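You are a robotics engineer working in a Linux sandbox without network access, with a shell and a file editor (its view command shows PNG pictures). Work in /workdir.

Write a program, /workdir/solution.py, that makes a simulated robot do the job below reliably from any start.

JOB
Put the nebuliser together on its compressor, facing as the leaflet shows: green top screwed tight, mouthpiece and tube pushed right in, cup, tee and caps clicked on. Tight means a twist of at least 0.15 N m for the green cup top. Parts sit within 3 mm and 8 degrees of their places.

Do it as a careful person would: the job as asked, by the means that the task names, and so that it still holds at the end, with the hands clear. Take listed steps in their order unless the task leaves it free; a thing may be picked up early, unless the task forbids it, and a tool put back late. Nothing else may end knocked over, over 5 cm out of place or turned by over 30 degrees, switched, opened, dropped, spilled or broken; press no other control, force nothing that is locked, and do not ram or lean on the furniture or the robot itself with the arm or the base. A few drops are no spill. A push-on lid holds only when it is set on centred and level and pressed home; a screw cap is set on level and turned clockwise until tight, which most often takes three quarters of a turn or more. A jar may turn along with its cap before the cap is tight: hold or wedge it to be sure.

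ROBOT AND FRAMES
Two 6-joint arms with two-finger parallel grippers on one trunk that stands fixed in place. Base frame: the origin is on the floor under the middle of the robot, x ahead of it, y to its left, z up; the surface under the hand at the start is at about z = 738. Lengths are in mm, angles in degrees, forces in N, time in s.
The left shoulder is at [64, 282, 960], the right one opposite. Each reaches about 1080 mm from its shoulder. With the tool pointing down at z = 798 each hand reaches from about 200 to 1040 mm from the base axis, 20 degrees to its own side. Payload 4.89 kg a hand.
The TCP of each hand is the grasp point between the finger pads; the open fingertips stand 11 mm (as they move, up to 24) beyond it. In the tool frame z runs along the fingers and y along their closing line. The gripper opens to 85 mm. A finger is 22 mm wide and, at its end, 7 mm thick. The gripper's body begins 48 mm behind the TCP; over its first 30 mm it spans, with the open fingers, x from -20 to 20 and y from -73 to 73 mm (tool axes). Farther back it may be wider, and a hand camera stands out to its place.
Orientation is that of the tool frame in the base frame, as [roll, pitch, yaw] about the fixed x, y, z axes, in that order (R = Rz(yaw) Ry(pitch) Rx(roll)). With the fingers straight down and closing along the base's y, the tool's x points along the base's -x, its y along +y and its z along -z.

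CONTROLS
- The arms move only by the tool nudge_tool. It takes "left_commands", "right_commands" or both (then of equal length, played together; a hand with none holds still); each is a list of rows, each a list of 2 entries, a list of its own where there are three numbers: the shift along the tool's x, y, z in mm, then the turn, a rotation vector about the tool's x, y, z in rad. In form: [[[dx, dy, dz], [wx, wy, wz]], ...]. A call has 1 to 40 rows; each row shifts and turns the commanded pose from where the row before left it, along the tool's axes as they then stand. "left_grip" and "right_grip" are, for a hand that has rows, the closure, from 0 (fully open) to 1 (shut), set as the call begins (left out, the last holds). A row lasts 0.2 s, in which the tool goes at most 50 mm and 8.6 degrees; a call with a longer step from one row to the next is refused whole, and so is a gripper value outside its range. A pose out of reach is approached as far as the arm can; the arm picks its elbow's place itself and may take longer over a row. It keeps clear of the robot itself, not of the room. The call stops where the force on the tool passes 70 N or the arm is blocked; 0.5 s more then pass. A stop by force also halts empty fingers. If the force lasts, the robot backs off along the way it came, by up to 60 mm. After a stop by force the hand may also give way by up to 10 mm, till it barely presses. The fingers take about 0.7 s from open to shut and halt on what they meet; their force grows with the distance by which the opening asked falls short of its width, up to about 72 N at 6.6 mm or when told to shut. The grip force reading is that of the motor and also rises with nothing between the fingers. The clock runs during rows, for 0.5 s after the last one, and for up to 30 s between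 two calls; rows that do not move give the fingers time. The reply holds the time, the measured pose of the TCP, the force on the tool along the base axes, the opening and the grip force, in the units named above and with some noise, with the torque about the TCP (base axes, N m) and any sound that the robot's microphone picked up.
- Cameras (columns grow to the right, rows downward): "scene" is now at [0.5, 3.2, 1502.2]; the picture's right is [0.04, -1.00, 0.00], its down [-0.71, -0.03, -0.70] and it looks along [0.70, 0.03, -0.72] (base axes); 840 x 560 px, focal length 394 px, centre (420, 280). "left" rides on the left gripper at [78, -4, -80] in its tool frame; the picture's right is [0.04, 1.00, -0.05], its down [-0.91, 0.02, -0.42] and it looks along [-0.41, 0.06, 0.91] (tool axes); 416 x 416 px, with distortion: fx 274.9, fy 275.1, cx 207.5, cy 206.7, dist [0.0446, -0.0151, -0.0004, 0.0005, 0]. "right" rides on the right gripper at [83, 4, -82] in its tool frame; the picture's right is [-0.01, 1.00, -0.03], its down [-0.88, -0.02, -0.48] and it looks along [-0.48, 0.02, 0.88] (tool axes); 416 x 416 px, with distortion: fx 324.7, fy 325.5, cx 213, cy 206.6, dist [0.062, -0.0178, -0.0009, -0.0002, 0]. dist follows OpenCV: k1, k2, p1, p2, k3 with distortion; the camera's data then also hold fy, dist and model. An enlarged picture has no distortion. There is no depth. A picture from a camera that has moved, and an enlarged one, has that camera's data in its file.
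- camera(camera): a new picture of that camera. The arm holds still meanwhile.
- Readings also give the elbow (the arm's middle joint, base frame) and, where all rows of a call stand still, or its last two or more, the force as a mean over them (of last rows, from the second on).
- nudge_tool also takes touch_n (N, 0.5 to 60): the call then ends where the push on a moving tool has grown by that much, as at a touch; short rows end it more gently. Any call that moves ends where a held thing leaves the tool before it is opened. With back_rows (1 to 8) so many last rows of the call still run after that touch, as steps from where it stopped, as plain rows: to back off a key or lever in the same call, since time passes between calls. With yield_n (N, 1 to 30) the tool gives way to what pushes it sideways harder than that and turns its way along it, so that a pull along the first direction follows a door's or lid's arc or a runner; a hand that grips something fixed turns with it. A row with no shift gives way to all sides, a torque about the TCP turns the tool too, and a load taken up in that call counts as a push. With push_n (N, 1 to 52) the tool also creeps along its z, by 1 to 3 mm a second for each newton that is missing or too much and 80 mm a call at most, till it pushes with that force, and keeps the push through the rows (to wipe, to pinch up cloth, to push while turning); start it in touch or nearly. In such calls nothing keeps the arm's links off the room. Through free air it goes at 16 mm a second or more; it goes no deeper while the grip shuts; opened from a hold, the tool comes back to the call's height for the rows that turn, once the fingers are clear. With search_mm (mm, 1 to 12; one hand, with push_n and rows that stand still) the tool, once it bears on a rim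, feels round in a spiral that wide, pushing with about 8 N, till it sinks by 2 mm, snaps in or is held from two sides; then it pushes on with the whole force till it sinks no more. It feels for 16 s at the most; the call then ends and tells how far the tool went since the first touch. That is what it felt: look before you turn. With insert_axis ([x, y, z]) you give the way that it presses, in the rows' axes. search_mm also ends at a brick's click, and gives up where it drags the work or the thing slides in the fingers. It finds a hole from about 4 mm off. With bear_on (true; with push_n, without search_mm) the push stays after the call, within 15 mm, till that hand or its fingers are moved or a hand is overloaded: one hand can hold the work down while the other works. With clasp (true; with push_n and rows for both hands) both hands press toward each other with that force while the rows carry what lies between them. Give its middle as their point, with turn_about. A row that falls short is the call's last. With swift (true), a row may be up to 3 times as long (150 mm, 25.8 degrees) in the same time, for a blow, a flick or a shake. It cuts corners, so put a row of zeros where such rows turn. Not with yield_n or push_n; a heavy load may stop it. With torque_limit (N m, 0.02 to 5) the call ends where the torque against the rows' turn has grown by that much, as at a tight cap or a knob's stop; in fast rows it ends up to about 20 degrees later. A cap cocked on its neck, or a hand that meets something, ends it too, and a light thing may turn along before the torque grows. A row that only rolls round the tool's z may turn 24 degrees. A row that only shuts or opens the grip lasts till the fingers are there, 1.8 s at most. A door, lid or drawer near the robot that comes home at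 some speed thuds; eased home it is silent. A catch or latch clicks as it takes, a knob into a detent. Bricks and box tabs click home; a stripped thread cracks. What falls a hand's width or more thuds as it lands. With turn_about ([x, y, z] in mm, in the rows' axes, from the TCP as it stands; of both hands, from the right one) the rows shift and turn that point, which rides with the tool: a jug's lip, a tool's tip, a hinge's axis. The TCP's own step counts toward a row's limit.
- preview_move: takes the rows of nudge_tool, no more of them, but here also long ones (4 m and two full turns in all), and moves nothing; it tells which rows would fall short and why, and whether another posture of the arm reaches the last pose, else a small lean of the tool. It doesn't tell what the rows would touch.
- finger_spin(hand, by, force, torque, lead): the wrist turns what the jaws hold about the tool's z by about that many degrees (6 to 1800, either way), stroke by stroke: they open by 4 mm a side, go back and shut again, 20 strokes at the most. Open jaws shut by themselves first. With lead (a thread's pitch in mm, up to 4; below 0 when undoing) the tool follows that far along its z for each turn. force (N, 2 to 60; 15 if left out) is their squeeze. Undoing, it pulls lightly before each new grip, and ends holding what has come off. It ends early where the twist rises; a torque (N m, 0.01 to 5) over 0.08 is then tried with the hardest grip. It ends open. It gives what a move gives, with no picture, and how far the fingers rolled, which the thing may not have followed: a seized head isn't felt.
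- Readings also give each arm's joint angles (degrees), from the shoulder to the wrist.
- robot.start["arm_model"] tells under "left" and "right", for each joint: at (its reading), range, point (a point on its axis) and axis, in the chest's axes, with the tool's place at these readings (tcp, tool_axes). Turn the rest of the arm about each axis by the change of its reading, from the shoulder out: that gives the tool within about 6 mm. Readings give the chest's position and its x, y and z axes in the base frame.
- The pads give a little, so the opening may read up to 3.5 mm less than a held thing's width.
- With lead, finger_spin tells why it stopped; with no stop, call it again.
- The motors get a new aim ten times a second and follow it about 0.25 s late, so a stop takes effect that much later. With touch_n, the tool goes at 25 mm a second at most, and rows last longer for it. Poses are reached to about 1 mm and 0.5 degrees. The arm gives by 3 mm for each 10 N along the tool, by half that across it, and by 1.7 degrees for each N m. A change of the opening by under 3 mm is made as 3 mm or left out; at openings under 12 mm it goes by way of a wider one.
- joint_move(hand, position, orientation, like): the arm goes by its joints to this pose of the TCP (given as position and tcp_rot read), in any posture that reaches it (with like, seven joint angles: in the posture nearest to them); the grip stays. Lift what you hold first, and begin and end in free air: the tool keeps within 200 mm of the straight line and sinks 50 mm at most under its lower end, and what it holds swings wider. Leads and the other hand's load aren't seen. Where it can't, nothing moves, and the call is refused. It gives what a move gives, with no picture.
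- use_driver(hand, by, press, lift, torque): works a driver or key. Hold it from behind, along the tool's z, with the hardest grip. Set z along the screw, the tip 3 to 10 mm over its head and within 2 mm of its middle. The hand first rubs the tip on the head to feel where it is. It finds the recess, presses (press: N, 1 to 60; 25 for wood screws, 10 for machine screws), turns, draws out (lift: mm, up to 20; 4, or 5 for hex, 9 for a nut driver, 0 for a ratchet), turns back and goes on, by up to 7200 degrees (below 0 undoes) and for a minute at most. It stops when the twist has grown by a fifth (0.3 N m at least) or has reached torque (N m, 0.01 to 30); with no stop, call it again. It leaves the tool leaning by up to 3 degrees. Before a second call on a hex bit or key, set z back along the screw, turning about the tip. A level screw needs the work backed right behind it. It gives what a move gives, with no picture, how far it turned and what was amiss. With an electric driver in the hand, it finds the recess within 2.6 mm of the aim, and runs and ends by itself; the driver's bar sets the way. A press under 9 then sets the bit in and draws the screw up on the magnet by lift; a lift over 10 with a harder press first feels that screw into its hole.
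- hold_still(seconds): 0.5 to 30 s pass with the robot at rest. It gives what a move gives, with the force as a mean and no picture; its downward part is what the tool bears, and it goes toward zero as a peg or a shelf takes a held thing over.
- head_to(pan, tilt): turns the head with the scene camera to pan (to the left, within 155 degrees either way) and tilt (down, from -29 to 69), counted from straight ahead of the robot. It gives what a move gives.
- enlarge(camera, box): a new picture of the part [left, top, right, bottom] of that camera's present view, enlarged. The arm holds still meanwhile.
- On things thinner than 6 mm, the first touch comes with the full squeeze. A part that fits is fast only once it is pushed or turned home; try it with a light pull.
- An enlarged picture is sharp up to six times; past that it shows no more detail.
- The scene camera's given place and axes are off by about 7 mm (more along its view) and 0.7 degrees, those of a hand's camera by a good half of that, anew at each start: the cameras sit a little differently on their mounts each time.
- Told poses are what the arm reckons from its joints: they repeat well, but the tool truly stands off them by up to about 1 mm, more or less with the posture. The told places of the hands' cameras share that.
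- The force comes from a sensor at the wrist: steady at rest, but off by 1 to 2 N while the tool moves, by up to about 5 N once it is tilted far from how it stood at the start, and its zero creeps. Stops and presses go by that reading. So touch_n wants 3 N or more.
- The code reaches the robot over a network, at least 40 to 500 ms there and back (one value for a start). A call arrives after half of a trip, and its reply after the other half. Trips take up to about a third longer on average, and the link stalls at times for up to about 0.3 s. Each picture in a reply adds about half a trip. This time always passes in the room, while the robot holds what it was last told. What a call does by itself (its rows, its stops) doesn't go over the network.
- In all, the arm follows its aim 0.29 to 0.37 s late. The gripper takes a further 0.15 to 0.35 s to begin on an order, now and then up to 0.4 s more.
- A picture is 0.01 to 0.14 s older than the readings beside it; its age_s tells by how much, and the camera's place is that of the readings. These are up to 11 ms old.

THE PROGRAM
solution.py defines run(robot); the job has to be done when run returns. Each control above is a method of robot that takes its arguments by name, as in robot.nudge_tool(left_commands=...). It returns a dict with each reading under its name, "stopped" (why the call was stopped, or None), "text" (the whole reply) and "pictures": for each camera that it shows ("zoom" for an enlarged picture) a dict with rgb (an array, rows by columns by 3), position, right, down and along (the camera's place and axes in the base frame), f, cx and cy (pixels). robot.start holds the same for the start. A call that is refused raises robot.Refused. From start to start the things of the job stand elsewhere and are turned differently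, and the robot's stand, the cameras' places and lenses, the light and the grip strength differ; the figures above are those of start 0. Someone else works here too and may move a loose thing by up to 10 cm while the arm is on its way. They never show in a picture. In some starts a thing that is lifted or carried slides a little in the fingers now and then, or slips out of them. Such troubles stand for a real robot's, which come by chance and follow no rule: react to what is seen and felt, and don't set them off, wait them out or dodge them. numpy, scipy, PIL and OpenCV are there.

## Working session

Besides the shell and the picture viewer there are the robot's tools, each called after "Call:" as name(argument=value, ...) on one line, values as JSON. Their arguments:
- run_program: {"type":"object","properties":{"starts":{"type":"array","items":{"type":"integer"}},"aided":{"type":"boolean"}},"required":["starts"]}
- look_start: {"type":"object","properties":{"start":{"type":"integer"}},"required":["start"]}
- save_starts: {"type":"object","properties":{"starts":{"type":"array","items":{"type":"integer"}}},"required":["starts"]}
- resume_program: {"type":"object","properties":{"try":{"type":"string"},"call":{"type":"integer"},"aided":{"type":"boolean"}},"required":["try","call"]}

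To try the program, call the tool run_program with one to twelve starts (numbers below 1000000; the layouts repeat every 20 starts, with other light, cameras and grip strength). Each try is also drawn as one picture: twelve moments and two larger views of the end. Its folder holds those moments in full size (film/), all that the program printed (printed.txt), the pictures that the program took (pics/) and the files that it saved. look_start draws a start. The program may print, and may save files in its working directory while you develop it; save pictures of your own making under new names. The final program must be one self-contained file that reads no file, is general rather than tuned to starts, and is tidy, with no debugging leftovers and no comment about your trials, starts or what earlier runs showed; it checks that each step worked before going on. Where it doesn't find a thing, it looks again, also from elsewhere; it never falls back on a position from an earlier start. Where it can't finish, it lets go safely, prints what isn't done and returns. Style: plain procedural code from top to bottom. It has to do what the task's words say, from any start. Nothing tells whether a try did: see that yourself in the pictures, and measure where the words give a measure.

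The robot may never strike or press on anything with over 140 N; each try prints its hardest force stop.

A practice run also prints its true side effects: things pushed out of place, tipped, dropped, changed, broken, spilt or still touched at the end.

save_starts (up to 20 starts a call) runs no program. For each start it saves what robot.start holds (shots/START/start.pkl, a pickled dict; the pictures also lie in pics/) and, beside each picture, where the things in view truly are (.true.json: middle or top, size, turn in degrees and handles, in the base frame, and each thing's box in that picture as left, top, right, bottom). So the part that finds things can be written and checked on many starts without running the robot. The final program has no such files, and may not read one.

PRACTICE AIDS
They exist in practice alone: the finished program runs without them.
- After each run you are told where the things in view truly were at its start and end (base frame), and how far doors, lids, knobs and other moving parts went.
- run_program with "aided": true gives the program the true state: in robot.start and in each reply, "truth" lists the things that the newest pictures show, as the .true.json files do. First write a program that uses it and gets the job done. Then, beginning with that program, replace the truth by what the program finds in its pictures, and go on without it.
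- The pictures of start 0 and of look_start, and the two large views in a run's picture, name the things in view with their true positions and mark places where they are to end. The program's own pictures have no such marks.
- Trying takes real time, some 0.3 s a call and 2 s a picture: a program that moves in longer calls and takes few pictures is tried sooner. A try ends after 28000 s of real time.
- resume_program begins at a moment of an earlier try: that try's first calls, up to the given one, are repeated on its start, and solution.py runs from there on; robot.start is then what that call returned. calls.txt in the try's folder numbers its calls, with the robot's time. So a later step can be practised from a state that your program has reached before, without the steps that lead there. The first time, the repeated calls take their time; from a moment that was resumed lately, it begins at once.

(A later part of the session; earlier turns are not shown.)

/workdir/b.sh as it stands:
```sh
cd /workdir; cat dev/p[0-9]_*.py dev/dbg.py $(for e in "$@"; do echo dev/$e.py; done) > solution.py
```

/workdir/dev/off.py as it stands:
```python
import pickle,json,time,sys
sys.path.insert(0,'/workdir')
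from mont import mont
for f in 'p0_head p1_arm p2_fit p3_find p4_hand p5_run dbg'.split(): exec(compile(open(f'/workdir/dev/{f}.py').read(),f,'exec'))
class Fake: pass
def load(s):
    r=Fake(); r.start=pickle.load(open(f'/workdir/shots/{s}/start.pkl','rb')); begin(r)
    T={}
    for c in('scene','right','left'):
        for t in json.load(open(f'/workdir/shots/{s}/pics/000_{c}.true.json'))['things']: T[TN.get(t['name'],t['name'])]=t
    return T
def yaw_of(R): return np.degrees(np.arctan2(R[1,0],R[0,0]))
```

```bash
cd /workdir; cat dev/dbg.py; ls runs | tail -5; wc -l runs/030_start217/log.txt; grep -n -E "heard|DONE|Setback|: the|: no" runs/030_start217/log.txt | cut -c1-200 | head -40
```

```text
# ---- development only
import sys, pickle, time as _time
np.set_printoptions(precision=2,suppress=True,linewidth=170)
TN={'felt filter':'filter','blue jet baffle':'baffle','filter cover':'cover','orange valve cap':'cap','nebuliser cup':'cup','green cup top':'top','white tee piece':'tee','mouthpiece':'mouthpiece','ribbed tube':'tube','nebuliser compressor':'compressor'}
STD=('stops so far','left_','right_','time_s','chest','head pan','left joints','right joints')
def extra(r): return ' | '.join(l for l in r['text'].split('\n') if not l.startswith(STD))
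def rep(tag,hand,r):
    print(tag,reading(hand,'position'),'F',reading(hand,'wrist_force'),'T',reading(hand,'wrist_torque'),'gap',reading(hand,'finger_gap'),reading(hand,'finger_force'),'::',extra(r))
def dump(fn):
    pickle.dump({k:v for k,v in job.items() if k not in('robot','shapes')},open(fn,'wb'))

_send=send
def send(hand,poses,**o):
    r=_send(hand,poses,**o)
    d=tool_pose(hand)[0]-poses[-1][0]
    if not o and norm(d)>4 and len(poses)>3 and sys._getframe(1).f_code.co_name=='travel': print('OFF',hand,len(poses),d,np.degrees(rotvec(tool_pose(hand)[1]@poses[-1][1].T)),r[hand+'_joint angles'],extra(r))
    return r
def resume(robot,fn):
    import sys; sys.stdout=open('log.txt','w',buffering=1)
    job.update(pickle.load(open(fn,'rb'))); job['robot']=robot; job['clicks due']=0
    job['shapes'] = {name: make_shape(name) for name in [*SECTIONS, 'compressor']}; job['shapes']['built']=make_shape('compressor',job['done'])
    call('hold_still',seconds=.5); job['aim']={h:tool_pose(h) for h in HANDS}

SAVED=[]
def slim(s): return {k:(np.clip(v,0,255).astype('u1') if k=='rgb' else v) for k,v in s.items() if k!='log'}
def fat(s): return dict(s,log=cv2.GaussianBlur(np.log(s['rgb'].astype(np.float32) + 20), (0, 0), 1.0))
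def tilt_yaw(R): return round(angle(R[:,2],UP)),round(np.degrees(np.arctan2(R[1,0],R[0,0])))
def wrap(fn,after):
    f=globals()[fn]
    def g(*a,**k):
        t=_time.process_time(); r=f(*a,**k)
        try: after(r,_time.process_time()-t,*a,**k)
        except Exception as e: print('DBG',fn,repr(e))
        return r
    globals()[fn]=g
def _rec(r,t,name,shots,point,reach):
    print('   rec',name,shots[0]['camera'],len(shots),point.round(),'->',middle_of(name,r[0]).round(1),tilt_yaw(r[0][1]),'%.2f col %.2f %.1fs'%(r[1],colour_share(name,r[0],shots),t))
    if len(shots)>1: SAVED.append(('rec',name,[slim(s) for s in shots],point,reach,r))
wrap('recognise',_rec)
wrap('overview',lambda r,t:SAVED.append(('scene',slim(r))))
wrap('wide_view',lambda r,t,p:SAVED.append(('wide',slim(r))))
def _cal(r,t,shots,sp): print('cal %.2f %.1fs'%(r,t),'%.4f'%job['scale'],job['poses']['compressor'][0],*[job['camera error'][h]*[1,1,1,57,57,57] for h in HANDS]); SAVED.append(('cal',[slim(s) for s in shots]))
wrap('calibrate',_cal)

def _sv(tag,shots): SAVED.append((tag,job['readings']['time_s'],[slim(s) for s in shots]))
def _rel(name,pose):
    P,R=compose(inverse(seat_of(name)),pose); return '%s ax %s yaw %.1f'%(P.round(1),np.degrees(R[:2,2]).round(1),(np.degrees(np.arctan2(R[1,0],R[0,0]))+90)%180-90)
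def _fit(r,t,name,pose,shots,*a,**k):
    import sys; f=sys._getframe(2); who=f.f_code.co_name
    if who[0]=='<' and f.f_back: who=f.f_back.f_code.co_name
    if who in('recognise','<module>'): return
    h=shots[0]['camera']; A=tool_pose(h)[1] if name in SEATS and h!='scene' else np.eye(3)
    print('   fit',who,name,'d',((r[0][0]-pose[0])@A).round(1),np.degrees(rotvec(r[0][1]@pose[1].T)@A).round(1),'%.2f'%r[1],_rel(name,r[0]) if who=='inspect' else '')
    SAVED.append(('fit',who,name,pose,r,[slim(s) for s in shots],job['readings']['time_s'],list(job['done']),job['poses']['compressor'],A))
wrap('fit',_fit)
NC=[0]; TR={}
def truths():
    if 'compressor' not in TR: return ''
    c=TR['compressor']
    return 'comp %s %s '%(c['centre'],c.get('yaw'))+' '.join('%s:%s'%(n,(TR[n].get('yaw',0)-c.get('yaw',0))%360) for n in job['done'] if n in TR and n in('cover','cup','top','tee','mouthpiece'))
def _call(r,t,c,**k):
    NC[0]+=1
    for x in r.get('truth') or []: TR[TN.get(x['name'],x['name'])]=x
    if c=='nudge_tool' and extra(r).strip(): print('   !',NC[0],extra(r)[:200])
wrap('call',_call)
def _plan(r,t,name,goals,seating):
    if sys._getframe(3).f_code.co_name=='plan_fetching' and sys._getframe(2).f_code.co_name!='plan_fetching': return
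    if not r: return print('  plan',name,seating,'none %.1fs'%t)
    h,g,wd,goal=r; ih=compose(inverse(job['poses'][name]),backed(g,-tip_reach(wd)))
    print('  plan',NC[0],name,'seat' if seating else 'transfer',h,'lean %.0f>%.0f'%(lean_of(g[1]),lean_of(goal[1]@ih[1])),'tip',ih[0].round(1),'room %.1f'%room_for(h,name,g,wd+10))
wrap('plan',_plan)
wrap('close_on',lambda r,t,h,n,g,w,*a:print('  grip',n,'%.1f'%(reading(h,'finger_gap')-w),reading(h,'finger_force')))
wrap('advance',lambda r,t,h,g,way,most,b:print('  adv',NC[0],most,'short %.1f F %.1f aside %.1f'%(r,-felt(h)@way,norm(np.cross(felt(h),way)))))
wrap('roll',lambda r,t,h,d,s,**k:print('    roll',d,'T %.2f z %.1f'%(twist(h),tool_pose(h)[0][2]-way_home(h)[0][0][2] if job['held'][h] else 0),felt(h).round(1)))
wrap('brace',lambda r,t,h,p:print('  brace',h,tool_pose(h)[1][:,2]@job['poses']['compressor'][1],felt(h)))
wrap('hold_against',lambda r,t:[print('      push',((seat_of(n)[0]-compose(tool_pose(OTHER[h]),ih)[0])@seat_of(n)[1]).round(1),(felt(OTHER[h])@seat_of(n)[1]).round(),'brace',((tool_pose(h)[0]-p)@seat_of(n)[1]).round(1),(felt(h)@seat_of(n)[1]).round()) for h,p in job['bracing'].items() for n,ih in [job['held'][OTHER[h]]]])
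wrap('put_on',lambda r,t,n:(print('DONE',n,NC[0],job['readings']['time_s'],truths()),dump(f'job_{n}.pkl')))
_run=run
def run(robot):
    import sys; sys.stdout=open('log.txt','w',buffering=1)
    try: _run(robot)
    finally:
        job['saved']=SAVED; dump('job.pkl')
        sys.__stdout__.write(''.join(l for l in open('log.txt') if l.split(':')[0] in SEATS or l.startswith(('Not','The','last'))))
028_start221
028_start222
028_start223
029_start212
030_start217
141 runs/030_start217/log.txt
61:DONE mouthpiece 114 1013.5 
65:tube: the tube is not where it was
134:DONE tube 310 1262.4 
```

```bash
cd /workdir; cut -c1-150 runs/030_start217/log.txt | grep -v -E "   rec|fit follow|fit has_slid"; sh b.sh; python -c "import ast;ast.parse(open('solution.py').read())"
```

```text
  plan 4 mouthpiece seat right lean 12>2 tip [-0.  -5.9 44.1] room 7.4
   fit take mouthpiece d [-0.3  0.1  0.1] [-0.  -0.  -0.1] 0.78 
  grip mouthpiece 0.8 86.7
   fit take mouthpiece d [-0.1 -0.1 -0.3] [-0.2 -0.4  0.1] 0.78 
  grip tee -0.5 87.1
  brace left [-0.5   0.29 -0.81] [1.1 0.5 0.4]
      push [  0.5  -0.2 -21.3] [-0. -0.  0.] brace [ 0.1 -0.   0.1] [1. 0. 0.]
      push [  0.4  -0.4 -19.4] [0. 0. 0.] brace [ 0.1 -0.   0.1] [1. 0. 0.]
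      push [  0.1  -0.1 -18.5] [-0.  0.  0.] brace [ 0.1 -0.   0.1] [1. 0. 0.]
      push [  0.3  -0.3 -16.9] [0. 0. 0.] brace [ 0.1 -0.   0.1] [1. 0. 1.]
      push [  0.6  -0.2 -15.5] [ 0. -0.  0.] brace [ 0.1 -0.1  0.1] [1. 0. 0.]
      push [  0.2   0.1 -13.5] [ 0. -0.  0.] brace [ 0.1 -0.1  0.1] [1. 0. 0.]
      push [  0.   -0.1 -13.1] [ 2. -1.  4.] brace [ 0.1 -0.2 -0.1] [ 1.  0. -1.]
      push [ -0.3   0.2 -12.8] [ 2. -1.  4.] brace [ 0.1 -0.2 -0.1] [ 0.  0. -1.]
      push [ -0.4  -0.  -10. ] [ 2. -2.  3.] brace [-0.  -0.2  0. ] [ 0.  0. -1.]
      push [-0.6  0.1 -8. ] [ 0. -1.  2.] brace [ 0.1 -0.2  0.1] [ 0.  0. -0.]
      push [-0.4  0.1 -7.5] [ 1. -2.  3.] brace [-0.  -0.2  0. ] [ 0.  0. -1.]
      push [-0.4  0.2 -5.8] [ 2. -2.  4.] brace [-0.  -0.2  0. ] [ 0.  0. -1.]
      push [-0.7  0.1 -4. ] [ 1. -0.  2.] brace [ 0.1 -0.2  0.1] [ 0.  0. -0.]
      push [-0.3  0.4 -3.3] [ 2. -2.  4.] brace [-0.  -0.2  0. ] [ 0.  0. -1.]
      push [-0.7  0.1 -1.7] [ 2. -2.  3.] brace [-0.  -0.2  0. ] [-0.  0. -1.]
      push [-0.8  0.3  0.5] [ 2. -2.  3.] brace [ 0.1 -0.2 -0.1] [ 0.  0. -1.]
      push [-0.6  0.1  1.9] [-0. -0.  3.] brace [-0.  -0.2  0. ] [ 0.  0. -1.]
      push [-0.4  0.2  2. ] [ 3. -2.  5.] brace [-0.1 -0.2 -0.2] [-0.  0. -2.]
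      push [-0.5  0.1  2.2] [ 1. -0.  9.] brace [-0.1 -0.2 -0.3] [-0.  0. -3.]
      push [-0.5  0.4  2.4] [ 2. -1. 13.] brace [-0.1  0.1 -0.4] [ -2.   5. -18.]
      push [-0.6  0.5  2.4] [ 1. -1. 16.] brace [-0.   0.1 -0.5] [ -2.   5. -18.]
      push [-0.4  0.6  2.6] [ 2. -3. 19.] brace [-0.1  0.1 -0.6] [ -1.   5. -21.]
      push [-0.4  0.7  2.5] [ 2. -1. 24.] brace [ 0.   0.1 -0.6] [ -3.   8. -26.]
  adv 72 22 short -2.7 F 24.2 aside 2.7
      push [-0.5  0.8  2.5] [ 1. -2. 27.] brace [ 0.1  0.1 -0.5] [ -2.   8. -29.]
      push [-0.3  1.1  2.5] [ 1. -2. 30.] brace [-0.1  0.1 -0.4] [ -1.   8. -35.]
  adv 77 28 short -2.6 F 30.3 aside 2.1
      push [-0.5  1.2  2.6] [ 0. -2. 27.] brace [-0.1  0.1 -0.4] [ -1.   8. -34.]
      push [-0.3  1.3  2.6] [ 2. -2. 25.] brace [-0.1  0.1 -0.3] [ -0.   8. -34.]
      push [-0.3  1.3  2.3] [ 1. -2. 23.] brace [-0.3  0.1  0.1] [ -2.   8. -32.]
      push [-0.4  1.3  2. ] [-1. -1. 21.] brace [-0.3  0.2  0.4] [ -1.   8. -30.]
      push [-0.2  1.4  2.3] [-1. -1. 18.] brace [-0.2  0.   0.2] [ -0.   5. -24.]
      push [-0.1  1.4  2. ] [-0. -1. 14.] brace [-0.4  0.2  0.6] [ -0.   6. -23.]
      push [-0.1  1.4  2. ] [ 1. -0. 12.] brace [-0.4  0.1  0.6] [ -1.   3. -19.]
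      push [-0.   1.4  2.2] [-1. -0.  7.] brace [-0.3 -0.1  0.4] [  0.   2. -13.]
      push [-0.   1.5  2.1] [-1.  0.  4.] brace [-0.4 -0.1  0.5] [ 0.  0. -9.]
      push [-0.   1.5  2.1] [-1. -0.  4.] brace [-0.3 -0.1  0.5] [-0.  0. -9.]
      push [-0.1  1.4  2. ] [ 0. -2.  1.] brace [-0.3 -0.2  0.5] [ 1. -0. -4.]
      push [-0.1  1.4  2. ] [-0. -1.  1.] brace [-0.3 -0.2  0.5] [ 1. -0. -4.]
   fit inspect mouthpiece d [ 0.2 -0.6  0. ] [-5.3  6.9  1. ] 0.77 [ 0.3 -0.1  0.6] ax [-0.   0.5] yaw -8.5
   fit inspect mouthpiece d [ 1.6 -2.2 -0.2] [-5.3  6.8  1. ] 0.77 [ 0.3 -0.1  0.6] ax [-0.   0.5] yaw -8.5
   fit inspect mouthpiece d [ 1.5 -1.3 -4.3] [-6.8  5.7  0.7] 0.76 [-0.7  2.7  0.4] ax [ 0.7 -1.5] yaw -8.6
DONE mouthpiece 114 1013.5 
  plan tube True none 7.4s
  plan 117 tube transfer right lean 0>0 tip [ 0.1 -7.5 54.4] room 8.0
   fit take tube d [-0.2  3.9  0. ] [ 0.  -0.   3.3] 0.00 
tube: the tube is not where it was
  plan tube True none 9.0s
  plan 145 tube transfer right lean 0>0 tip [ 0.2 -7.5 54.4] room 8.0
   fit take tube d [ 0.1 -0.4  0. ] [0.  0.  0.1] 0.74 
  grip tube 0.2 86.7
   fit take tube d [-0.3 -0.   0.3] [-0.   0.2 -0.1] 0.76 
  adv 177 2.5 short -0.1 F 4.7 aside 2.3
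  plan 193 tube seat left lean 0>1 tip [ 0.1 -7.5 54.4] room 8.0
   fit take tube d [ 0.3 -0.2  0. ] [ 0.   0.  -0.1] 0.75 
  grip tube 0.2 86.3
   fit take tube d [ 0.1 -0.1  0.2] [-0.   0.1  0. ] 0.77 
  grip tee -0.5 86.2
  brace right [ 0.5  -0.29 -0.81] [0.9 0.5 2.1]
      push [  0.4   0.3 -21.1] [ 1. -1.  0.] brace [0. 0. 0.] [-1.  3. -0.]
      push [  0.1   0.2 -18.8] [ 1. -1. -0.] brace [0. 0. 0.] [-1.  3. -0.]
      push [  0.3   0.1 -17.9] [ 1. -0. -0.] brace [0. 0. 0.] [-1.  3.  0.]
      push [  0.3  -0.  -16.1] [1. 0. 1.] brace [ 0.1  0.  -0.1] [-1.  3. -1.]
      push [ -0.6  -0.2 -15.5] [ 1. -0.  0.] brace [ 0.1  0.  -0.1] [-1.  3.  0.]
      push [ -0.6  -0.3 -15.4] [2. 3. 7.] brace [ 0.4 -0.  -0. ] [-4.  3. -2.]
      push [ -0.2  -0.6 -13.1] [1. 1. 6.] brace [ 0.2 -0.1 -0.2] [-3.  3. -1.]
      push [ -0.2  -0.4 -12.5] [2. 2. 7.] brace [ 0.2 -0.1 -0.2] [-2.  3. -1.]
      push [  0.   -0.5 -11. ] [2. 2. 9.] brace [ 0.2 -0.1 -0.5] [-2.  3. -2.]
      push [ 0.1 -0.3 -9.8] [1. 2. 9.] brace [ 0.2 -0.2 -0.2] [-3.  3. -2.]
      push [-0.1 -0.3 -8.2] [ 0.  1. 10.] brace [ 0.  -0.1 -0.6] [-2.  4. -9.]
      push [ 0.3 -0.3 -6.9] [-0.  2. 10.] brace [ 0.  -0.1 -0.6] [-2.  4. -9.]
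      push [ 0.2 -0.3 -6.6] [-1.  1. 10.] brace [ 0.  -0.1 -0.6] [-2.  4. -9.]
      push [ 0.3 -0.1 -4.1] [-0.  2. 10.] brace [ 0.  -0.1 -0.6] [-2.  4. -9.]
      push [ 0.2 -0.2 -2.3] [ 1.  1. 10.] brace [ 0.  -0.1 -0.6] [-2.  4. -9.]
      push [ 0.3 -0.3 -0.8] [ 0.  2. 10.] brace [ 0.  -0.1 -0.6] [-2.  4. -9.]
      push [ 0.4 -0.5  0.7] [ 0.  0. 11.] brace [ 0.  -0.1 -0.6] [-2.  4. -9.]
      push [ 0.3 -0.5  0.8] [-1.  2. 14.] brace [ 0.  -0.1 -0.6] [ -1.   4. -11.]
      push [ 0.4 -0.5  0.9] [-0.  1. 18.] brace [ 0.1 -0.1 -0.7] [  0.   5. -16.]
      push [ 0.5 -0.4  0.9] [ 1.  2. 20.] brace [ 0.  -0.1 -0.6] [  1.   9. -19.]
      push [ 0.6 -0.1  1.1] [ 3.  3. 27.] brace [-0.1 -0.1 -0.6] [  1.   8. -27.]
  adv 270 22 short -1.3 F 26.7 aside 4.1
      push [0.6 0.3 1.1] [ 1.  3. 31.] brace [-0.1 -0.1 -0.6] [  2.   8. -27.]
  adv 271 28 short -1.3 F 30.8 aside 3.5
      push [0.5 0.5 1.1] [ 1.  3. 28.] brace [-0.1 -0.1 -0.4] [  2.   7. -26.]
      push [0.5 0.7 1. ] [ 0.  4. 29.] brace [-0.1  0.  -0.3] [  3.   6. -29.]
      push [0.5 0.7 0.8] [-0.  1. 19.] brace [-0.1  0.1 -0.1] [  3.   8. -26.]
      push [0.6 0.7 0.7] [-0. -1. 16.] brace [-0.2  0.2 -0.1] [  3.   8. -26.]
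      push [0.7 0.7 0.3] [-2.  1. 15.] brace [-0.5  0.2  0.2] [  2.   7. -26.]
      push [ 1.   0.4 -0.5] [-2. -1. 12.] brace [-1.  -0.1  0.6] [ -1.   4. -16.]
      push [ 0.8  0.2 -0.8] [-2. -0.  6.] brace [-1.  -0.2  0.6] [-2.  2. -9.]
      push [ 0.8  0.2 -0.8] [-2. -2.  1.] brace [-1.  -0.3  0.5] [-1.  2. -5.]
      push [ 0.8  0.1 -0.7] [-1. -0.  2.] brace [-1.  -0.3  0.5] [-2.  2. -3.]
OFF right 17 [ 0.5  -5.6  -5.11] [ 1.2 -0.1  0.1] [-9.4, -23.0, 0.0, 104.9, 81.8, 88.8, -9.5] 
   fit inspect tube d [ 0.2  0.2 -0.3] [ 0.3 -1.8 -0.1] 0.73 [0.2 0.3 0.3] ax [ 0.1 -0.9] yaw -1.8
   fit inspect tube d [-0.1 -0.5 -0.2] [ 0.3 -1.7 -0.1] 0.73 [0.2 0.3 0.3] ax [ 0.1 -0.9] yaw -1.8
   fit inspect tube d [ 0.9 -0.9 -0.1] [ 0.5 -1.2  0.1] 0.74 [ 0.3 -0.2  0.2] ax [ 0.  -0.8] yaw -1.2
DONE tube 310 1262.4 
  grip tee -0.1 87.0
    roll 1 T 0.26 z 0.0 [ 0.   0.  -0.3]
    roll 1 T 0.60 z 0.0 [-0.2 -0.5  0.1]
OFF left 11 [ 4.7   6.6  -1.41] [-0.2 -0.1 -1.1] [1.4, -19.4, 0.0, 102.2, 83.0, 89.8, 0.3] 
```

```bash
cd /workdir; for d in runs/026_* runs/028_* runs/030_*; do echo -n "$d: "; grep "fit inspect mouthpiece" $d/log.txt | tail -3 | awk '{printf "%s ", $NF}'; echo -n " | tee "; grep "fit inspect tee" $d/log.txt | tail -3 | awk '{printf "%s ", $NF}';  echo -n " | cover "; grep "fit inspect cover" $d/log.txt | tail -3 | awk '{printf "%s ", $NF}'; echo -n " | "; grep "plan .* mouthpiece seat" $d/log.txt | tail -1; done; ls runs/030_start217 runs/030_start217/film
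```

```text
runs/026_start200: -0.5 -0.4 -0.7  | tee -0.0 -0.0 -0.0  | cover 0.8 0.8 0.8  |   plan 692 mouthpiece seat right lean 16>5 tip [-0.  -5.  36.6] room 8.0
runs/026_start201: 4.6 4.6 5.2  | tee 0.1 0.1 0.1  | cover 0.1 0.0 0.4  |   plan 596 mouthpiece seat left lean 13>2 tip [ 0.  -5.  37.1] room 8.0
runs/026_start202: -0.7 -0.7 -0.7  | tee -0.5 -0.5 -0.5  | cover 1.0 1.0 0.7  |   plan 763 mouthpiece seat right lean 0>1 tip [ 0.  -7.5 47. ] room 7.4
runs/026_start203: 1.4 1.4 1.2  | tee -0.4 -0.4 -0.4  | cover -0.0 -0.0 -0.1  |   plan 681 mouthpiece seat right lean 3>14 tip [-0.  -7.3 36.1] room 7.0
runs/026_start204: -0.8 -0.8 -0.9  | tee 0.5 0.5 0.5  | cover 0.4 0.4 0.9  |   plan 766 mouthpiece seat right lean 1>2 tip [ 0.  -7.5 46.1] room 8.0
runs/026_start205: -0.1 -0.1 -0.2  | tee -0.6 -0.6 -0.6  | cover -0.2 -0.2 -0.7  |   plan 852 mouthpiece seat left lean 1>1 tip [ 0.   7.5 37.3] room 8.0
runs/026_start206: -0.9 -0.9 -1.6  | tee 0.6 0.6 0.6  | cover 1.3 1.3 1.8  |   plan 728 mouthpiece seat right lean 1>1 tip [ 0.  -7.5 45.1] room 7.8
runs/026_start207: -0.2 -0.2 -0.2  | tee 0.0 -0.0 0.0  | cover -0.8 -0.8 -0.9  |   plan 819 mouthpiece seat left lean 16>7 tip [-0.6  4.7 28.2] room 8.0
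runs/026_start208: -2.5 -2.6 -2.5  | tee -0.2 -0.3 -0.1  | cover -1.3 -1.3 -0.6  |   plan 690 mouthpiece seat left lean 6>5 tip [ 0.  -7.5 37.5] room 8.0
runs/026_start209: -2.8 -2.8 -2.3  | tee -0.2 -0.2 -0.2  | cover 1.9 1.9 1.9  |   plan 661 mouthpiece seat left lean 6>5 tip [ 0.  -5.  33.7] room 4.5
runs/026_start210: 1.0 1.0 0.9  | tee -0.3 -0.3 -0.3  | cover 4.5 4.5 4.6  |   plan 1006 mouthpiece seat right lean 14>2 tip [-0.   6.3 40.6] room 8.0
runs/026_start211: -0.4 -0.4 -0.6  | tee 0.1 0.1 0.1  | cover 1.0 1.0 0.6  |   plan 701 mouthpiece seat right lean 6>4 tip [ 0.  -7.5 37.2] room 8.0
runs/028_start212:  | tee 0.1 0.1 0.1  | cover -0.9 -0.9 -0.9  |   plan 676 mouthpiece seat right lean 12>1 tip [ 0.  -5.  42.8] room 6.9
runs/028_start213: -0.3 -0.3 -0.4  | tee 0.0 0.0 0.0  | cover 0.6 0.6 0.2  |   plan 714 mouthpiece seat left lean 0>2 tip [-0.  -7.5 46.1] room 8.0
runs/028_start214: 1.3 1.3 1.3  | tee -0.0 -0.0 -0.0  | cover -1.7 -1.7 -1.7  |   plan 680 mouthpiece seat left lean 0>1 tip [ 0.  -2.5 36.4] room 2.5
runs/028_start215: 1.6 1.6 1.7  | tee -0.6 -0.6 -0.7  | cover -1.4 -1.4 -1.5  |   plan 693 mouthpiece seat right lean 6>8 tip [-0.   5.  33.7] room 7.5
runs/028_start216: 0.1 0.1 -1.8  | tee 0.5 0.5 0.5  | cover 0.9 0.9 0.6  |   plan 672 mouthpiece seat right lean 12>2 tip [ 0.  -6.9 37. ] room 8.0
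runs/028_start217: 2.9 2.9 1.9  | tee 0.4 0.4 0.4  | cover -0.6 -0.6 -0.6  |   plan 698 mouthpiece seat right lean 0>24 tip [-1.9  4.6 30.4] room 8.0
runs/028_start218: -4.3 -4.3 -4.4  | tee -0.1 -0.1 -0.1  | cover -1.6 -1.6 -1.7  |   plan 698 mouthpiece seat right lean 6>10 tip [ 0.  -4.9 37.4] room 7.7
runs/028_start219: -0.6 -0.6 -0.8  | tee -0.3 -0.3 -0.3  | cover -1.0 -1.1 -0.5  |   plan 759 mouthpiece seat left lean 6>5 tip [-0.  -7.5 39. ] room 8.0
runs/028_start220: -5.0 -5.0 -6.4  | tee 0.2 0.2 0.2  | cover -0.0 -0.0 0.5  |   plan 766 mouthpiece seat right lean 20>5 tip [ 0.  -2.3 39.4] room 8.0
runs/028_start221: -1.2 -1.3 -2.6  | tee -0.0 -0.0 0.0  | cover 0.4 0.4 0.4  |   plan 636 mouthpiece seat left lean 12>2 tip [-0.  -6.9 37.3] room 8.0
runs/028_start222: 0.1 0.1 0.4  | tee -0.0 -0.0 -0.0  | cover 0.4 0.4 0.3  |   plan 656 mouthpiece seat right lean 1>1 tip [ 0.   7.5 49.9] room 8.0
runs/028_start223:  | tee  | cover  | runs/030_start217: -8.5 -8.5 -8.6  | tee  | cover  |   plan 4 mouthpiece seat right lean 12>2 tip [-0.  -5.9 44.1] room 7.4
runs/030_start217:
calls.txt
film
film.png
job.pkl
job_mouthpiece.pkl
job_tube.pkl
log.txt
pics
printed.txt
solution.py

runs/030_start217/film:
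00_0s.png
01_38s.png
02_94s.png
03_145s.png
04_211s.png
05_328s.png
06_451s.png
07_691s.png
08_810s.png
09_946s.png
10_1111s.png
11_1298s.png
```

```bash
cd /workdir; cat dev/v1.py; cat dev/e23.py; cat ed.py; grep -n "" runs/030_start217/calls.txt | sed -n '640,650p;755,770p' | cut -c1-160
```

```text
exec(open('/workdir/dev/off.py').read())
def draw(name,pose,shot,col=(255,0,0),im=None,k=1):
    im=cv2.resize(shot['rgb'].astype('u1'),None,fx=k,fy=k) if im is None else im
    X,a,o,s,w=edge_terms(name,pose,shot,0.5)
    for p,ww in zip(project(shot,X),w):
        if ww>0: cv2.circle(im,tuple(np.round((p+.5)*k-.5).astype(int)),0,col,-1)
    return im
def ctx(e):
    job['done']=e[7]; job['poses']['compressor']=e[8]; job['shapes']['compressor']=job['shapes']['built']=make_shape('compressor',job['done'])
def get(run,s):
    load(s%20); job.update(pickle.load(open(f'/workdir/runs/{run:03d}_start{s}/job.pkl','rb'))); return job['saved']
def run(robot):
    resume(robot,'/workdir/runs/028_start217/job_cap.pkl')
    try:
        persevere('mouthpiece'); persevere('tube'); persevere('last')
        for h in HANDS: rest(h)
    finally: job['saved']=SAVED; dump('job.pkl')
def rep(p,*pairs):
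    p='/workdir/dev/'+p+'.py'; s=open(p).read()
    for a,b in zip(pairs[::2],pairs[1::2]):
        assert s.count(a)==1,(s.count(a),a); s=s.replace(a,b)
    open(p,'w').write(s)
def fn(p,name,new):
    import re
    p='/workdir/dev/'+p+'.py'; s=open(p).read(); a=s.index('\ndef '+name+'(')+1
    m=re.search(r'\n\n\n(?=\S|$)',s[a:]); b=a+m.end() if m else len(s)
    open(p,'w').write(s[:a]+(new.strip('\n')+'\n\n\n' if new else '')+s[b:])
640:640 885.5 s nudge_tool
641:641 886.8 s nudge_tool
642:642 888.9 s nudge_tool
643:643 889.8 s nudge_tool
644:644 889.9 s enlarge
645:645 893.1 s nudge_tool
646:646 894.0 s nudge_tool
647:647 894.1 s enlarge
648:648 895.3 s hold_still
649:649 895.4 s preview_move
650:650 895.5 s preview_move
755:755 1009.1 s nudge_tool
756:756 1009.2 s enlarge
757:757 1009.4 s preview_move
758:758 1009.5 s preview_move
759:759 1012.5 s nudge_tool
760:760 1013.5 s nudge_tool
761:761 1013.5 s enlarge
762:762 1019.6 s preview_move
763:763 1019.7 s preview_move
764:764 1023.3 s nudge_tool
765:765 1040.3 s nudge_tool
766:766 1040.4 s preview_move
767:767 1045.0 s nudge_tool
768:768 1046.7 s nudge_tool
769:769 1046.8 s enlarge
770:770 1047.0 s preview_move
```

```bash
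cd /workdir; cat dev/p2_fit.py
```

```text
# ---------------------------------------------------------------- pictures, and fitting shapes to their edges

def lathe(section, axes=np.eye(3), at=(0, 0, 0), flat=([0], [1])):
    """A solid turned from a section, with a map of which (radius, height) lie inside it."""
    section = np.array(section, float)
    filled = cv2.fillPoly(np.zeros((150, 800), np.uint8), [np.round((section + [35, 0]) * 5).astype(np.int32)], 1)
    return {'section': np.vstack([section, section[:1]]), 'axes': axes, 'at': np.array(at, float), 'flat': flat,
            'inside': cv2.erode(filled, np.ones((3, 3))) > 0}


def surface(body, t, a):
    """Points of a turned solid, t corners along its section and at the angle a round it."""
    z, r = (np.interp(t % (len(column) - 1), np.arange(len(column)), column) + 0 * a for column in body['section'].T)
    return np.stack([r * np.cos(a), r * np.sin(a) * np.interp(z, *body['flat']), z], -1) @ body['axes'].T + body['at']


def surface_frame(body, t, a):
    """Points, directions round and along the section, and normals."""
    X = surface(body, t, a)
    around, along = unit(surface(body, t, a + 1e-3) - X), unit(surface(body, t + 1e-3, a) - X)
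    return X, around, along, unit(np.cross(around, along))


def local_seat(name):
    """Where a part belongs in the compressor's frame, at scale 1."""
    place = UP * SEATS[name][0] + (SOCKET_AT if name in ('filter', 'cover') else 0)
    if name in SIDEWAYS:
        return place + EX * SIDEWAYS[name] * 13.6, tool_axes(EX * SIDEWAYS[name], UP)
    return place, np.eye(3)


def frame_lines(middle, half):
    """Points and directions along the sides of a level rectangle."""
    return [[middle + along * t + across * half * side, along] for along, across in ((EX, EY), (EY, EX))
            for side in (1, -1) for t in np.arange(0.8 - along @ half, along @ half - 0.5, 2)]


def bodies_of(name):
    if name == 'compressor':
        return [lathe(SPIGOT), lathe(SOCKET, at=SOCKET_AT)]
    if name == 'rack':
        peg = [(3, 0), (3, 3), (RACK_HEIGHT, 3), (RACK_HEIGHT, 0)]
        return [lathe(peg, at=(x, y, 0), flat=([0], [0.6])) for x, y in RACK_PEGS]
    if name == 'tee':
        return [lathe(SECTIONS[name]), lathe(TEE_PEG), lathe(TEE_PIPE, np.eye(3)[:, [1, 2, 0]], UP * TEE_PIPE_HEIGHT)]
    return [lathe(SECTIONS[name], flat=BILL) if name == 'mouthpiece' else lathe(SECTIONS[name])]


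def marks_of(name):
    """Points and directions of the lines that a thing shows besides the edges of its solids."""
    if name == 'cup':
        return [[turn(UP, a) @ [19.5, 0, z], turn(UP, a) @ EY] for z in CUP_MARKS for a in range(0, 360, 8)]
    return [point for frame in FRAMES.get(name, []) for point in frame_lines(*np.array(frame))]


def make_shape(name, parts=()):
    """The solids of a thing and of the parts seated on it, with their rims, sides and marks sampled."""
    bodies, lines = bodies_of(name), marks_of(name)
    for part in parts:
        P, R = local_seat(part)
        bodies += [dict(body, at=P + R @ body['at'], axes=R @ body['axes']) for body in bodies_of(part)]
        lines += [[P + R @ point, R @ along] for point, along in marks_of(part)]
    rims, sides = [], []
    for body in bodies:
        section = body['section']
        for i, (z, r) in enumerate(section[:-1]):
            a = np.linspace(0, 2 * np.pi, int(5 * r), endpoint=False)
            rims.append(np.stack([*surface_frame(body, i, a)[:2], surface_frame(body, i - 0.02, a)[3],
                                  surface_frame(body, i + 0.02, a)[3]], 1))
            n = int(abs(section[i + 1, 0] - z) / 1.25)
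            if n > 1 and r > 0:
                X, _, along, normal = surface_frame(body, i + (np.arange(n)[:, None] + 0.5) / n,
                                                    np.linspace(0, 2 * np.pi, 49))
                sides.append(np.stack([X, along, normal], 2))
    return {'bodies': bodies, 'rims': np.vstack(rims), 'sides': np.vstack(sides),
            'lines': np.array(lines, float).reshape(-1, 2, 3)}


def in_sight(shape, X, eye):
    """Which points the shape's solids leave in sight from eye."""
    way = 0.6 + np.arange(0, 2 if len(shape['bodies']) > 3 else 1, 1 / 35) ** 1.5 * 60
    rays = X[:, None] + unit(eye - X)[:, None] * way[:, None]
    seen = np.ones(len(X), bool)
    for body in shape['bodies']:
        q = (rays[seen] - body['at']) @ body['axes']
        r = np.hypot(q[..., 0], q[..., 1] / np.interp(q[..., 2], *body['flat']))
        rows, columns = np.minimum(r * 5 + 0.5, 149).astype(int), np.clip(q[..., 2] * 5 + 175.5, 0, 799).astype(int)
        seen[seen.copy()] = ~body['inside'][rows, columns].any(1)
    return seen


def outline(shape, eye):
    """The edge points seen from eye, their directions and weights, in the shape's own frame."""
    X, T, before, after = shape['rims'].transpose(1, 0, 2)
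    front = [((eye - X) * normal).sum(1) > 0 for normal in (before, after)]
    weight = np.where(front[0] != front[1], 1, 0.35 * (front[0] & ((before * after).sum(1) < 0.85)))
    sides = shape['sides']
    facing = ((eye - sides[:, :, 0]) * sides[:, :, 2]).sum(2)
    i, j = np.nonzero(facing[:, 1:] * facing[:, :-1] < 0)
    share = (facing[i, j] / (facing[i, j] - facing[i, j + 1]))[:, None, None]
    more = np.vstack([(sides[i, j] * (1 - share) + sides[i, j + 1] * share)[:, :2], shape['lines']])
    X, T = np.vstack([X[weight > 0], more[:, 0]]), np.vstack([T[weight > 0], more[:, 1]])
    weight = np.r_[weight[weight > 0], np.ones(len(more))]
    seen = in_sight(shape, X, eye)
    return X[seen], T[seen], weight[seen]


def camera_pose(shot):
    """Where the camera stood, with its mounting error taken out."""
    error = job['camera error'][shot['camera']]
    return compose(shot['told'], (error[:3], rotation(error[3:])))


def project(shot, points):
    C, A = camera_pose(shot)
    q = (points - C) @ A
    return q[..., :2] / np.maximum(q[..., 2:], 1) * shot['f'] + [shot['cx'] - 0.5, shot['cy'] - 0.5]


def behind(eye, balls, points):
    """Which points the balls hide from eye."""
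    to_balls = balls[:, :3] - eye
    depth = unit(points - eye) @ to_balls.T
    return ((depth > 0) & (depth < norm(points - eye)[..., None] + balls[:, 3])
            & (norm(to_balls) ** 2 - depth ** 2 < (balls[:, 3] + 0.3) ** 2) & (norm(to_balls) > 60)).any(-1)


def as_shot(camera, picture):
    told = np.array(picture['position']), np.array([picture[k] for k in ('right', 'down', 'along')]).T
    return {'camera': camera, 'told': told, 'f': picture['f'], 'cx': picture['cx'], 'cy': picture['cy'],
            'rgb': picture['rgb'], 'log': cv2.GaussianBlur(np.log(picture['rgb'].astype(np.float32) + 20), (0, 0), 1.0),
            'balls': np.vstack([hand_balls(tool_pose(hand), reading(hand, 'finger_gap')) for hand in HANDS])}


def close_up(hand, point, width):
    """An enlarged picture from a hand's camera, about width mm wide at point."""
    stay(hand, 1)
    lens = dict(job['lens'][hand], told=compose(tool_pose(hand), job['mount'][hand]))
    side = lens['rgb'].shape[0]
    half = min(lens['f'] * width / 2 / norm(point - lens['told'][0]), side / 2 - 1)
    u, v = np.clip(project(lens, point), half, side - half)
    box = [float(edge) for edge in (u - half, v - half, u + half, v + half)]
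    shot = as_shot(hand, call('enlarge', camera=hand, box=box)['pictures']['zoom'])
    return dict(shot, balls=np.vstack([shot['balls'], whole_arm(OTHER[hand])]))


def sample(image, pixels):
    pixels = pixels.astype(np.float32)
    return cv2.remap(image, pixels[..., 0], pixels[..., 1], cv2.INTER_LINEAR, borderMode=cv2.BORDER_REPLICATE)


def nearest_edges(shot, pixels, normals, spread):
    """For each pixel, the way along its normal to the edges near it, and how sure that is."""
    step = max(0.5, spread / 6)
    along = np.arange(-18, 19) * step
    grid = pixels[:, None] + normals[:, None] * along[:, None]
    reach = normals[:, None] * max(0.6 * step, 0.9)
    rise = norm(sample(shot['log'], grid + reach) - sample(shot['log'], grid - reach))
    a, b, c = rise[:, :-2], rise[:, 1:-1], rise[:, 2:]
    offset = along[1:-1] + step * np.clip(0.5 * (a - c) / (a - 2 * b + c - 1e-9), -0.5, 0.5)
    weight = ((b > a) & (b >= c) & (b > 0.04)) * b ** 2 / (b ** 2 + 0.12 ** 2) * np.exp(-0.5 * (offset / spread) ** 2)
    total = weight.sum(1)
    return (weight * offset).sum(1) / (total + 1e-9), total / (total + 0.15)


def edge_terms(name, pose, shot, spread):
    """Edge points of a thing, which way and how far (mm) the picture wants each moved, sureness and weight."""
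    P, R = pose
    C, A = camera_pose(shot)
    X, T, weight = outline(job['shapes'][name], (C - P) @ R / job['scale'])
    if any(held and held[0] == name for held in job['held'].values()):
        X = X * SQUEEZED.get(name, 1)
    X, T = X @ R.T * job['scale'] + P, T @ R.T
    pixels = project(shot, X)
    weight = weight * ((pixels > 3) & (pixels < np.array(shot['rgb'].shape[1::-1]) - 4)).all(1)
    weight = weight * ~behind(C, shot['balls'], X)
    if name in SEATS and P[2] > job['table'] + 60:
        Q, B = job['poses']['compressor']
        weight = weight * in_sight(job['shapes']['built'], (X - Q) @ B / job['scale'], (C - Q) @ B / job['scale'])
    across = np.cross(X - C, T)
    across /= norm(across @ A[:, :2])[:, None] + 1e-9
    per_mm = shot['f'] / np.maximum((X - C) @ A[:, 2], 1)
    offset, sure = nearest_edges(shot, pixels, across @ A[:, :2], max(spread * np.median(per_mm), 0.8))
    return X, across, offset / per_mm, sure, weight


def fit(name, pose, shots, spreads=(3, 2) + FINE, firm=np.full(6, 0.01), axes=np.eye(3)):
    """Move a pose till the thing's edges lie on the pictures'; also gives the share of them that was found.

    firm tells how hard the given pose is kept, along and about the columns of axes.
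    """
    P, R = pose
    hub = UP * size_of(name)[0] / 2 if name in SECTIONS else np.zeros(3)
    frame = np.kron(np.eye(2), axes)
    keep = frame @ np.diag(np.asarray(firm) * [1, 1, 1, 400, 400, 400]) @ frame.T
    for spread in spreads:
        X, across, offset, sure, weight = map(np.concatenate, zip(*[edge_terms(name, (P, R), shot, spread)
                                                                    for shot in shots]))
        centre = P + R @ hub
        J = np.c_[across, np.cross(X - centre, across)]
        back = np.r_[pose[0] + pose[1] @ hub - centre, rotvec(pose[1] @ R.T)]
        damping = np.diag([0.5, 0.5, 0.5, 100, 100, 100])
        move = np.linalg.solve(J.T @ (J * (sure * weight)[:, None]) + keep + damping,
                               J.T @ (sure * weight * offset) * 1.2 + keep @ back)
        R = rotation(move[3:]) @ R
        P = centre + move[:3] - R @ hub
    return (P, R), (sure * weight).sum() / (weight.sum() + 5)


def viewpoint(hand, point, yaw, lean, distance):
    """The tool pose from which the hand's camera has point in its middle."""
    R = pointing_down(yaw, lean)
    place, axes = job['mount'][hand]
    return point - R @ (axes[:, 2] * distance + place), R


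def heading_to(hand, point):
    d = point - job['arm'][hand]['base']
    return np.degrees(np.arctan2(d[1], d[0]))


def look_from(hand, point, width, yaw, lean, distance, unlike=()):
    """A close-up of point from the clear place nearest to the one asked for, and away from those of other pictures.

    yaw counts from the arm's heading.
    """
    changes = product(range(-125, 126, 25), (0, 10, 20, 35, -15), (0, 60, 130, 200))
    for more_yaw, more_lean, farther in sorted(changes, key=lambda change: np.abs(change) @ [2, 4, 1]):
        pose = viewpoint(hand, point, heading_to(hand, point) + yaw + more_yaw, min(lean + more_lean, 40),
                         distance + farther)
        eye = compose(pose, job['mount'][hand])[0]
        if (all(angle(eye - point, shot['told'][0] - point) > 20 for shot in unlike)
                and not behind(eye, whole_arm(OTHER[hand]), point)
                and clearance(hand, pose, loaded=True) > 20 and route(hand, pose)):
            travel(hand, pose)
            return close_up(hand, point, width)
    raise Setback(f'the {hand} camera gets no view')


def calibrate(shots, spreads):
    """Fit the compressor's place, the kit's scale and the hand cameras' mounting errors to pictures of its top."""
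    keep = np.r_[np.zeros(5), [1, 1, 1, 1e5, 1e5, 1e5] * 2]
    for spread in spreads:
        P, R = job['poses']['compressor']
        errors = np.r_[np.zeros(5), job['camera error']['left'], job['camera error']['right']]
        H, g, found = np.diag(keep + 1e-3), -keep * errors, []
        for shot in shots:
            X, across, offset, sure, weight = edge_terms('compressor', (P, R), shot, spread)
            C, A = camera_pose(shot)
            J = np.zeros((len(X), 17))
            J[:, :5] = np.c_[across, np.cross(X - P, across)[:, 2], ((X - P) * across).sum(1)]
            first = 5 + 6 * HANDS.index(shot['camera'])
            J[:, first:first + 6] = -np.c_[across @ A, np.cross(X - C, across) @ A]
            H += J.T @ (J * (sure * weight)[:, None])
            g += J.T @ (sure * weight * offset)
            found.append((sure * weight).sum() / (weight.sum() + 5))
        move = np.linalg.solve(H, g)
        job['poses']['compressor'] = P + move[:3], rotation(UP * move[3]) @ R
        job['scale'] *= 1 + move[4]
        job['camera error']['left'] = job['camera error']['left'] + move[5:11]
        job['camera error']['right'] = job['camera error']['right'] + move[11:]
    return min(found)
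```

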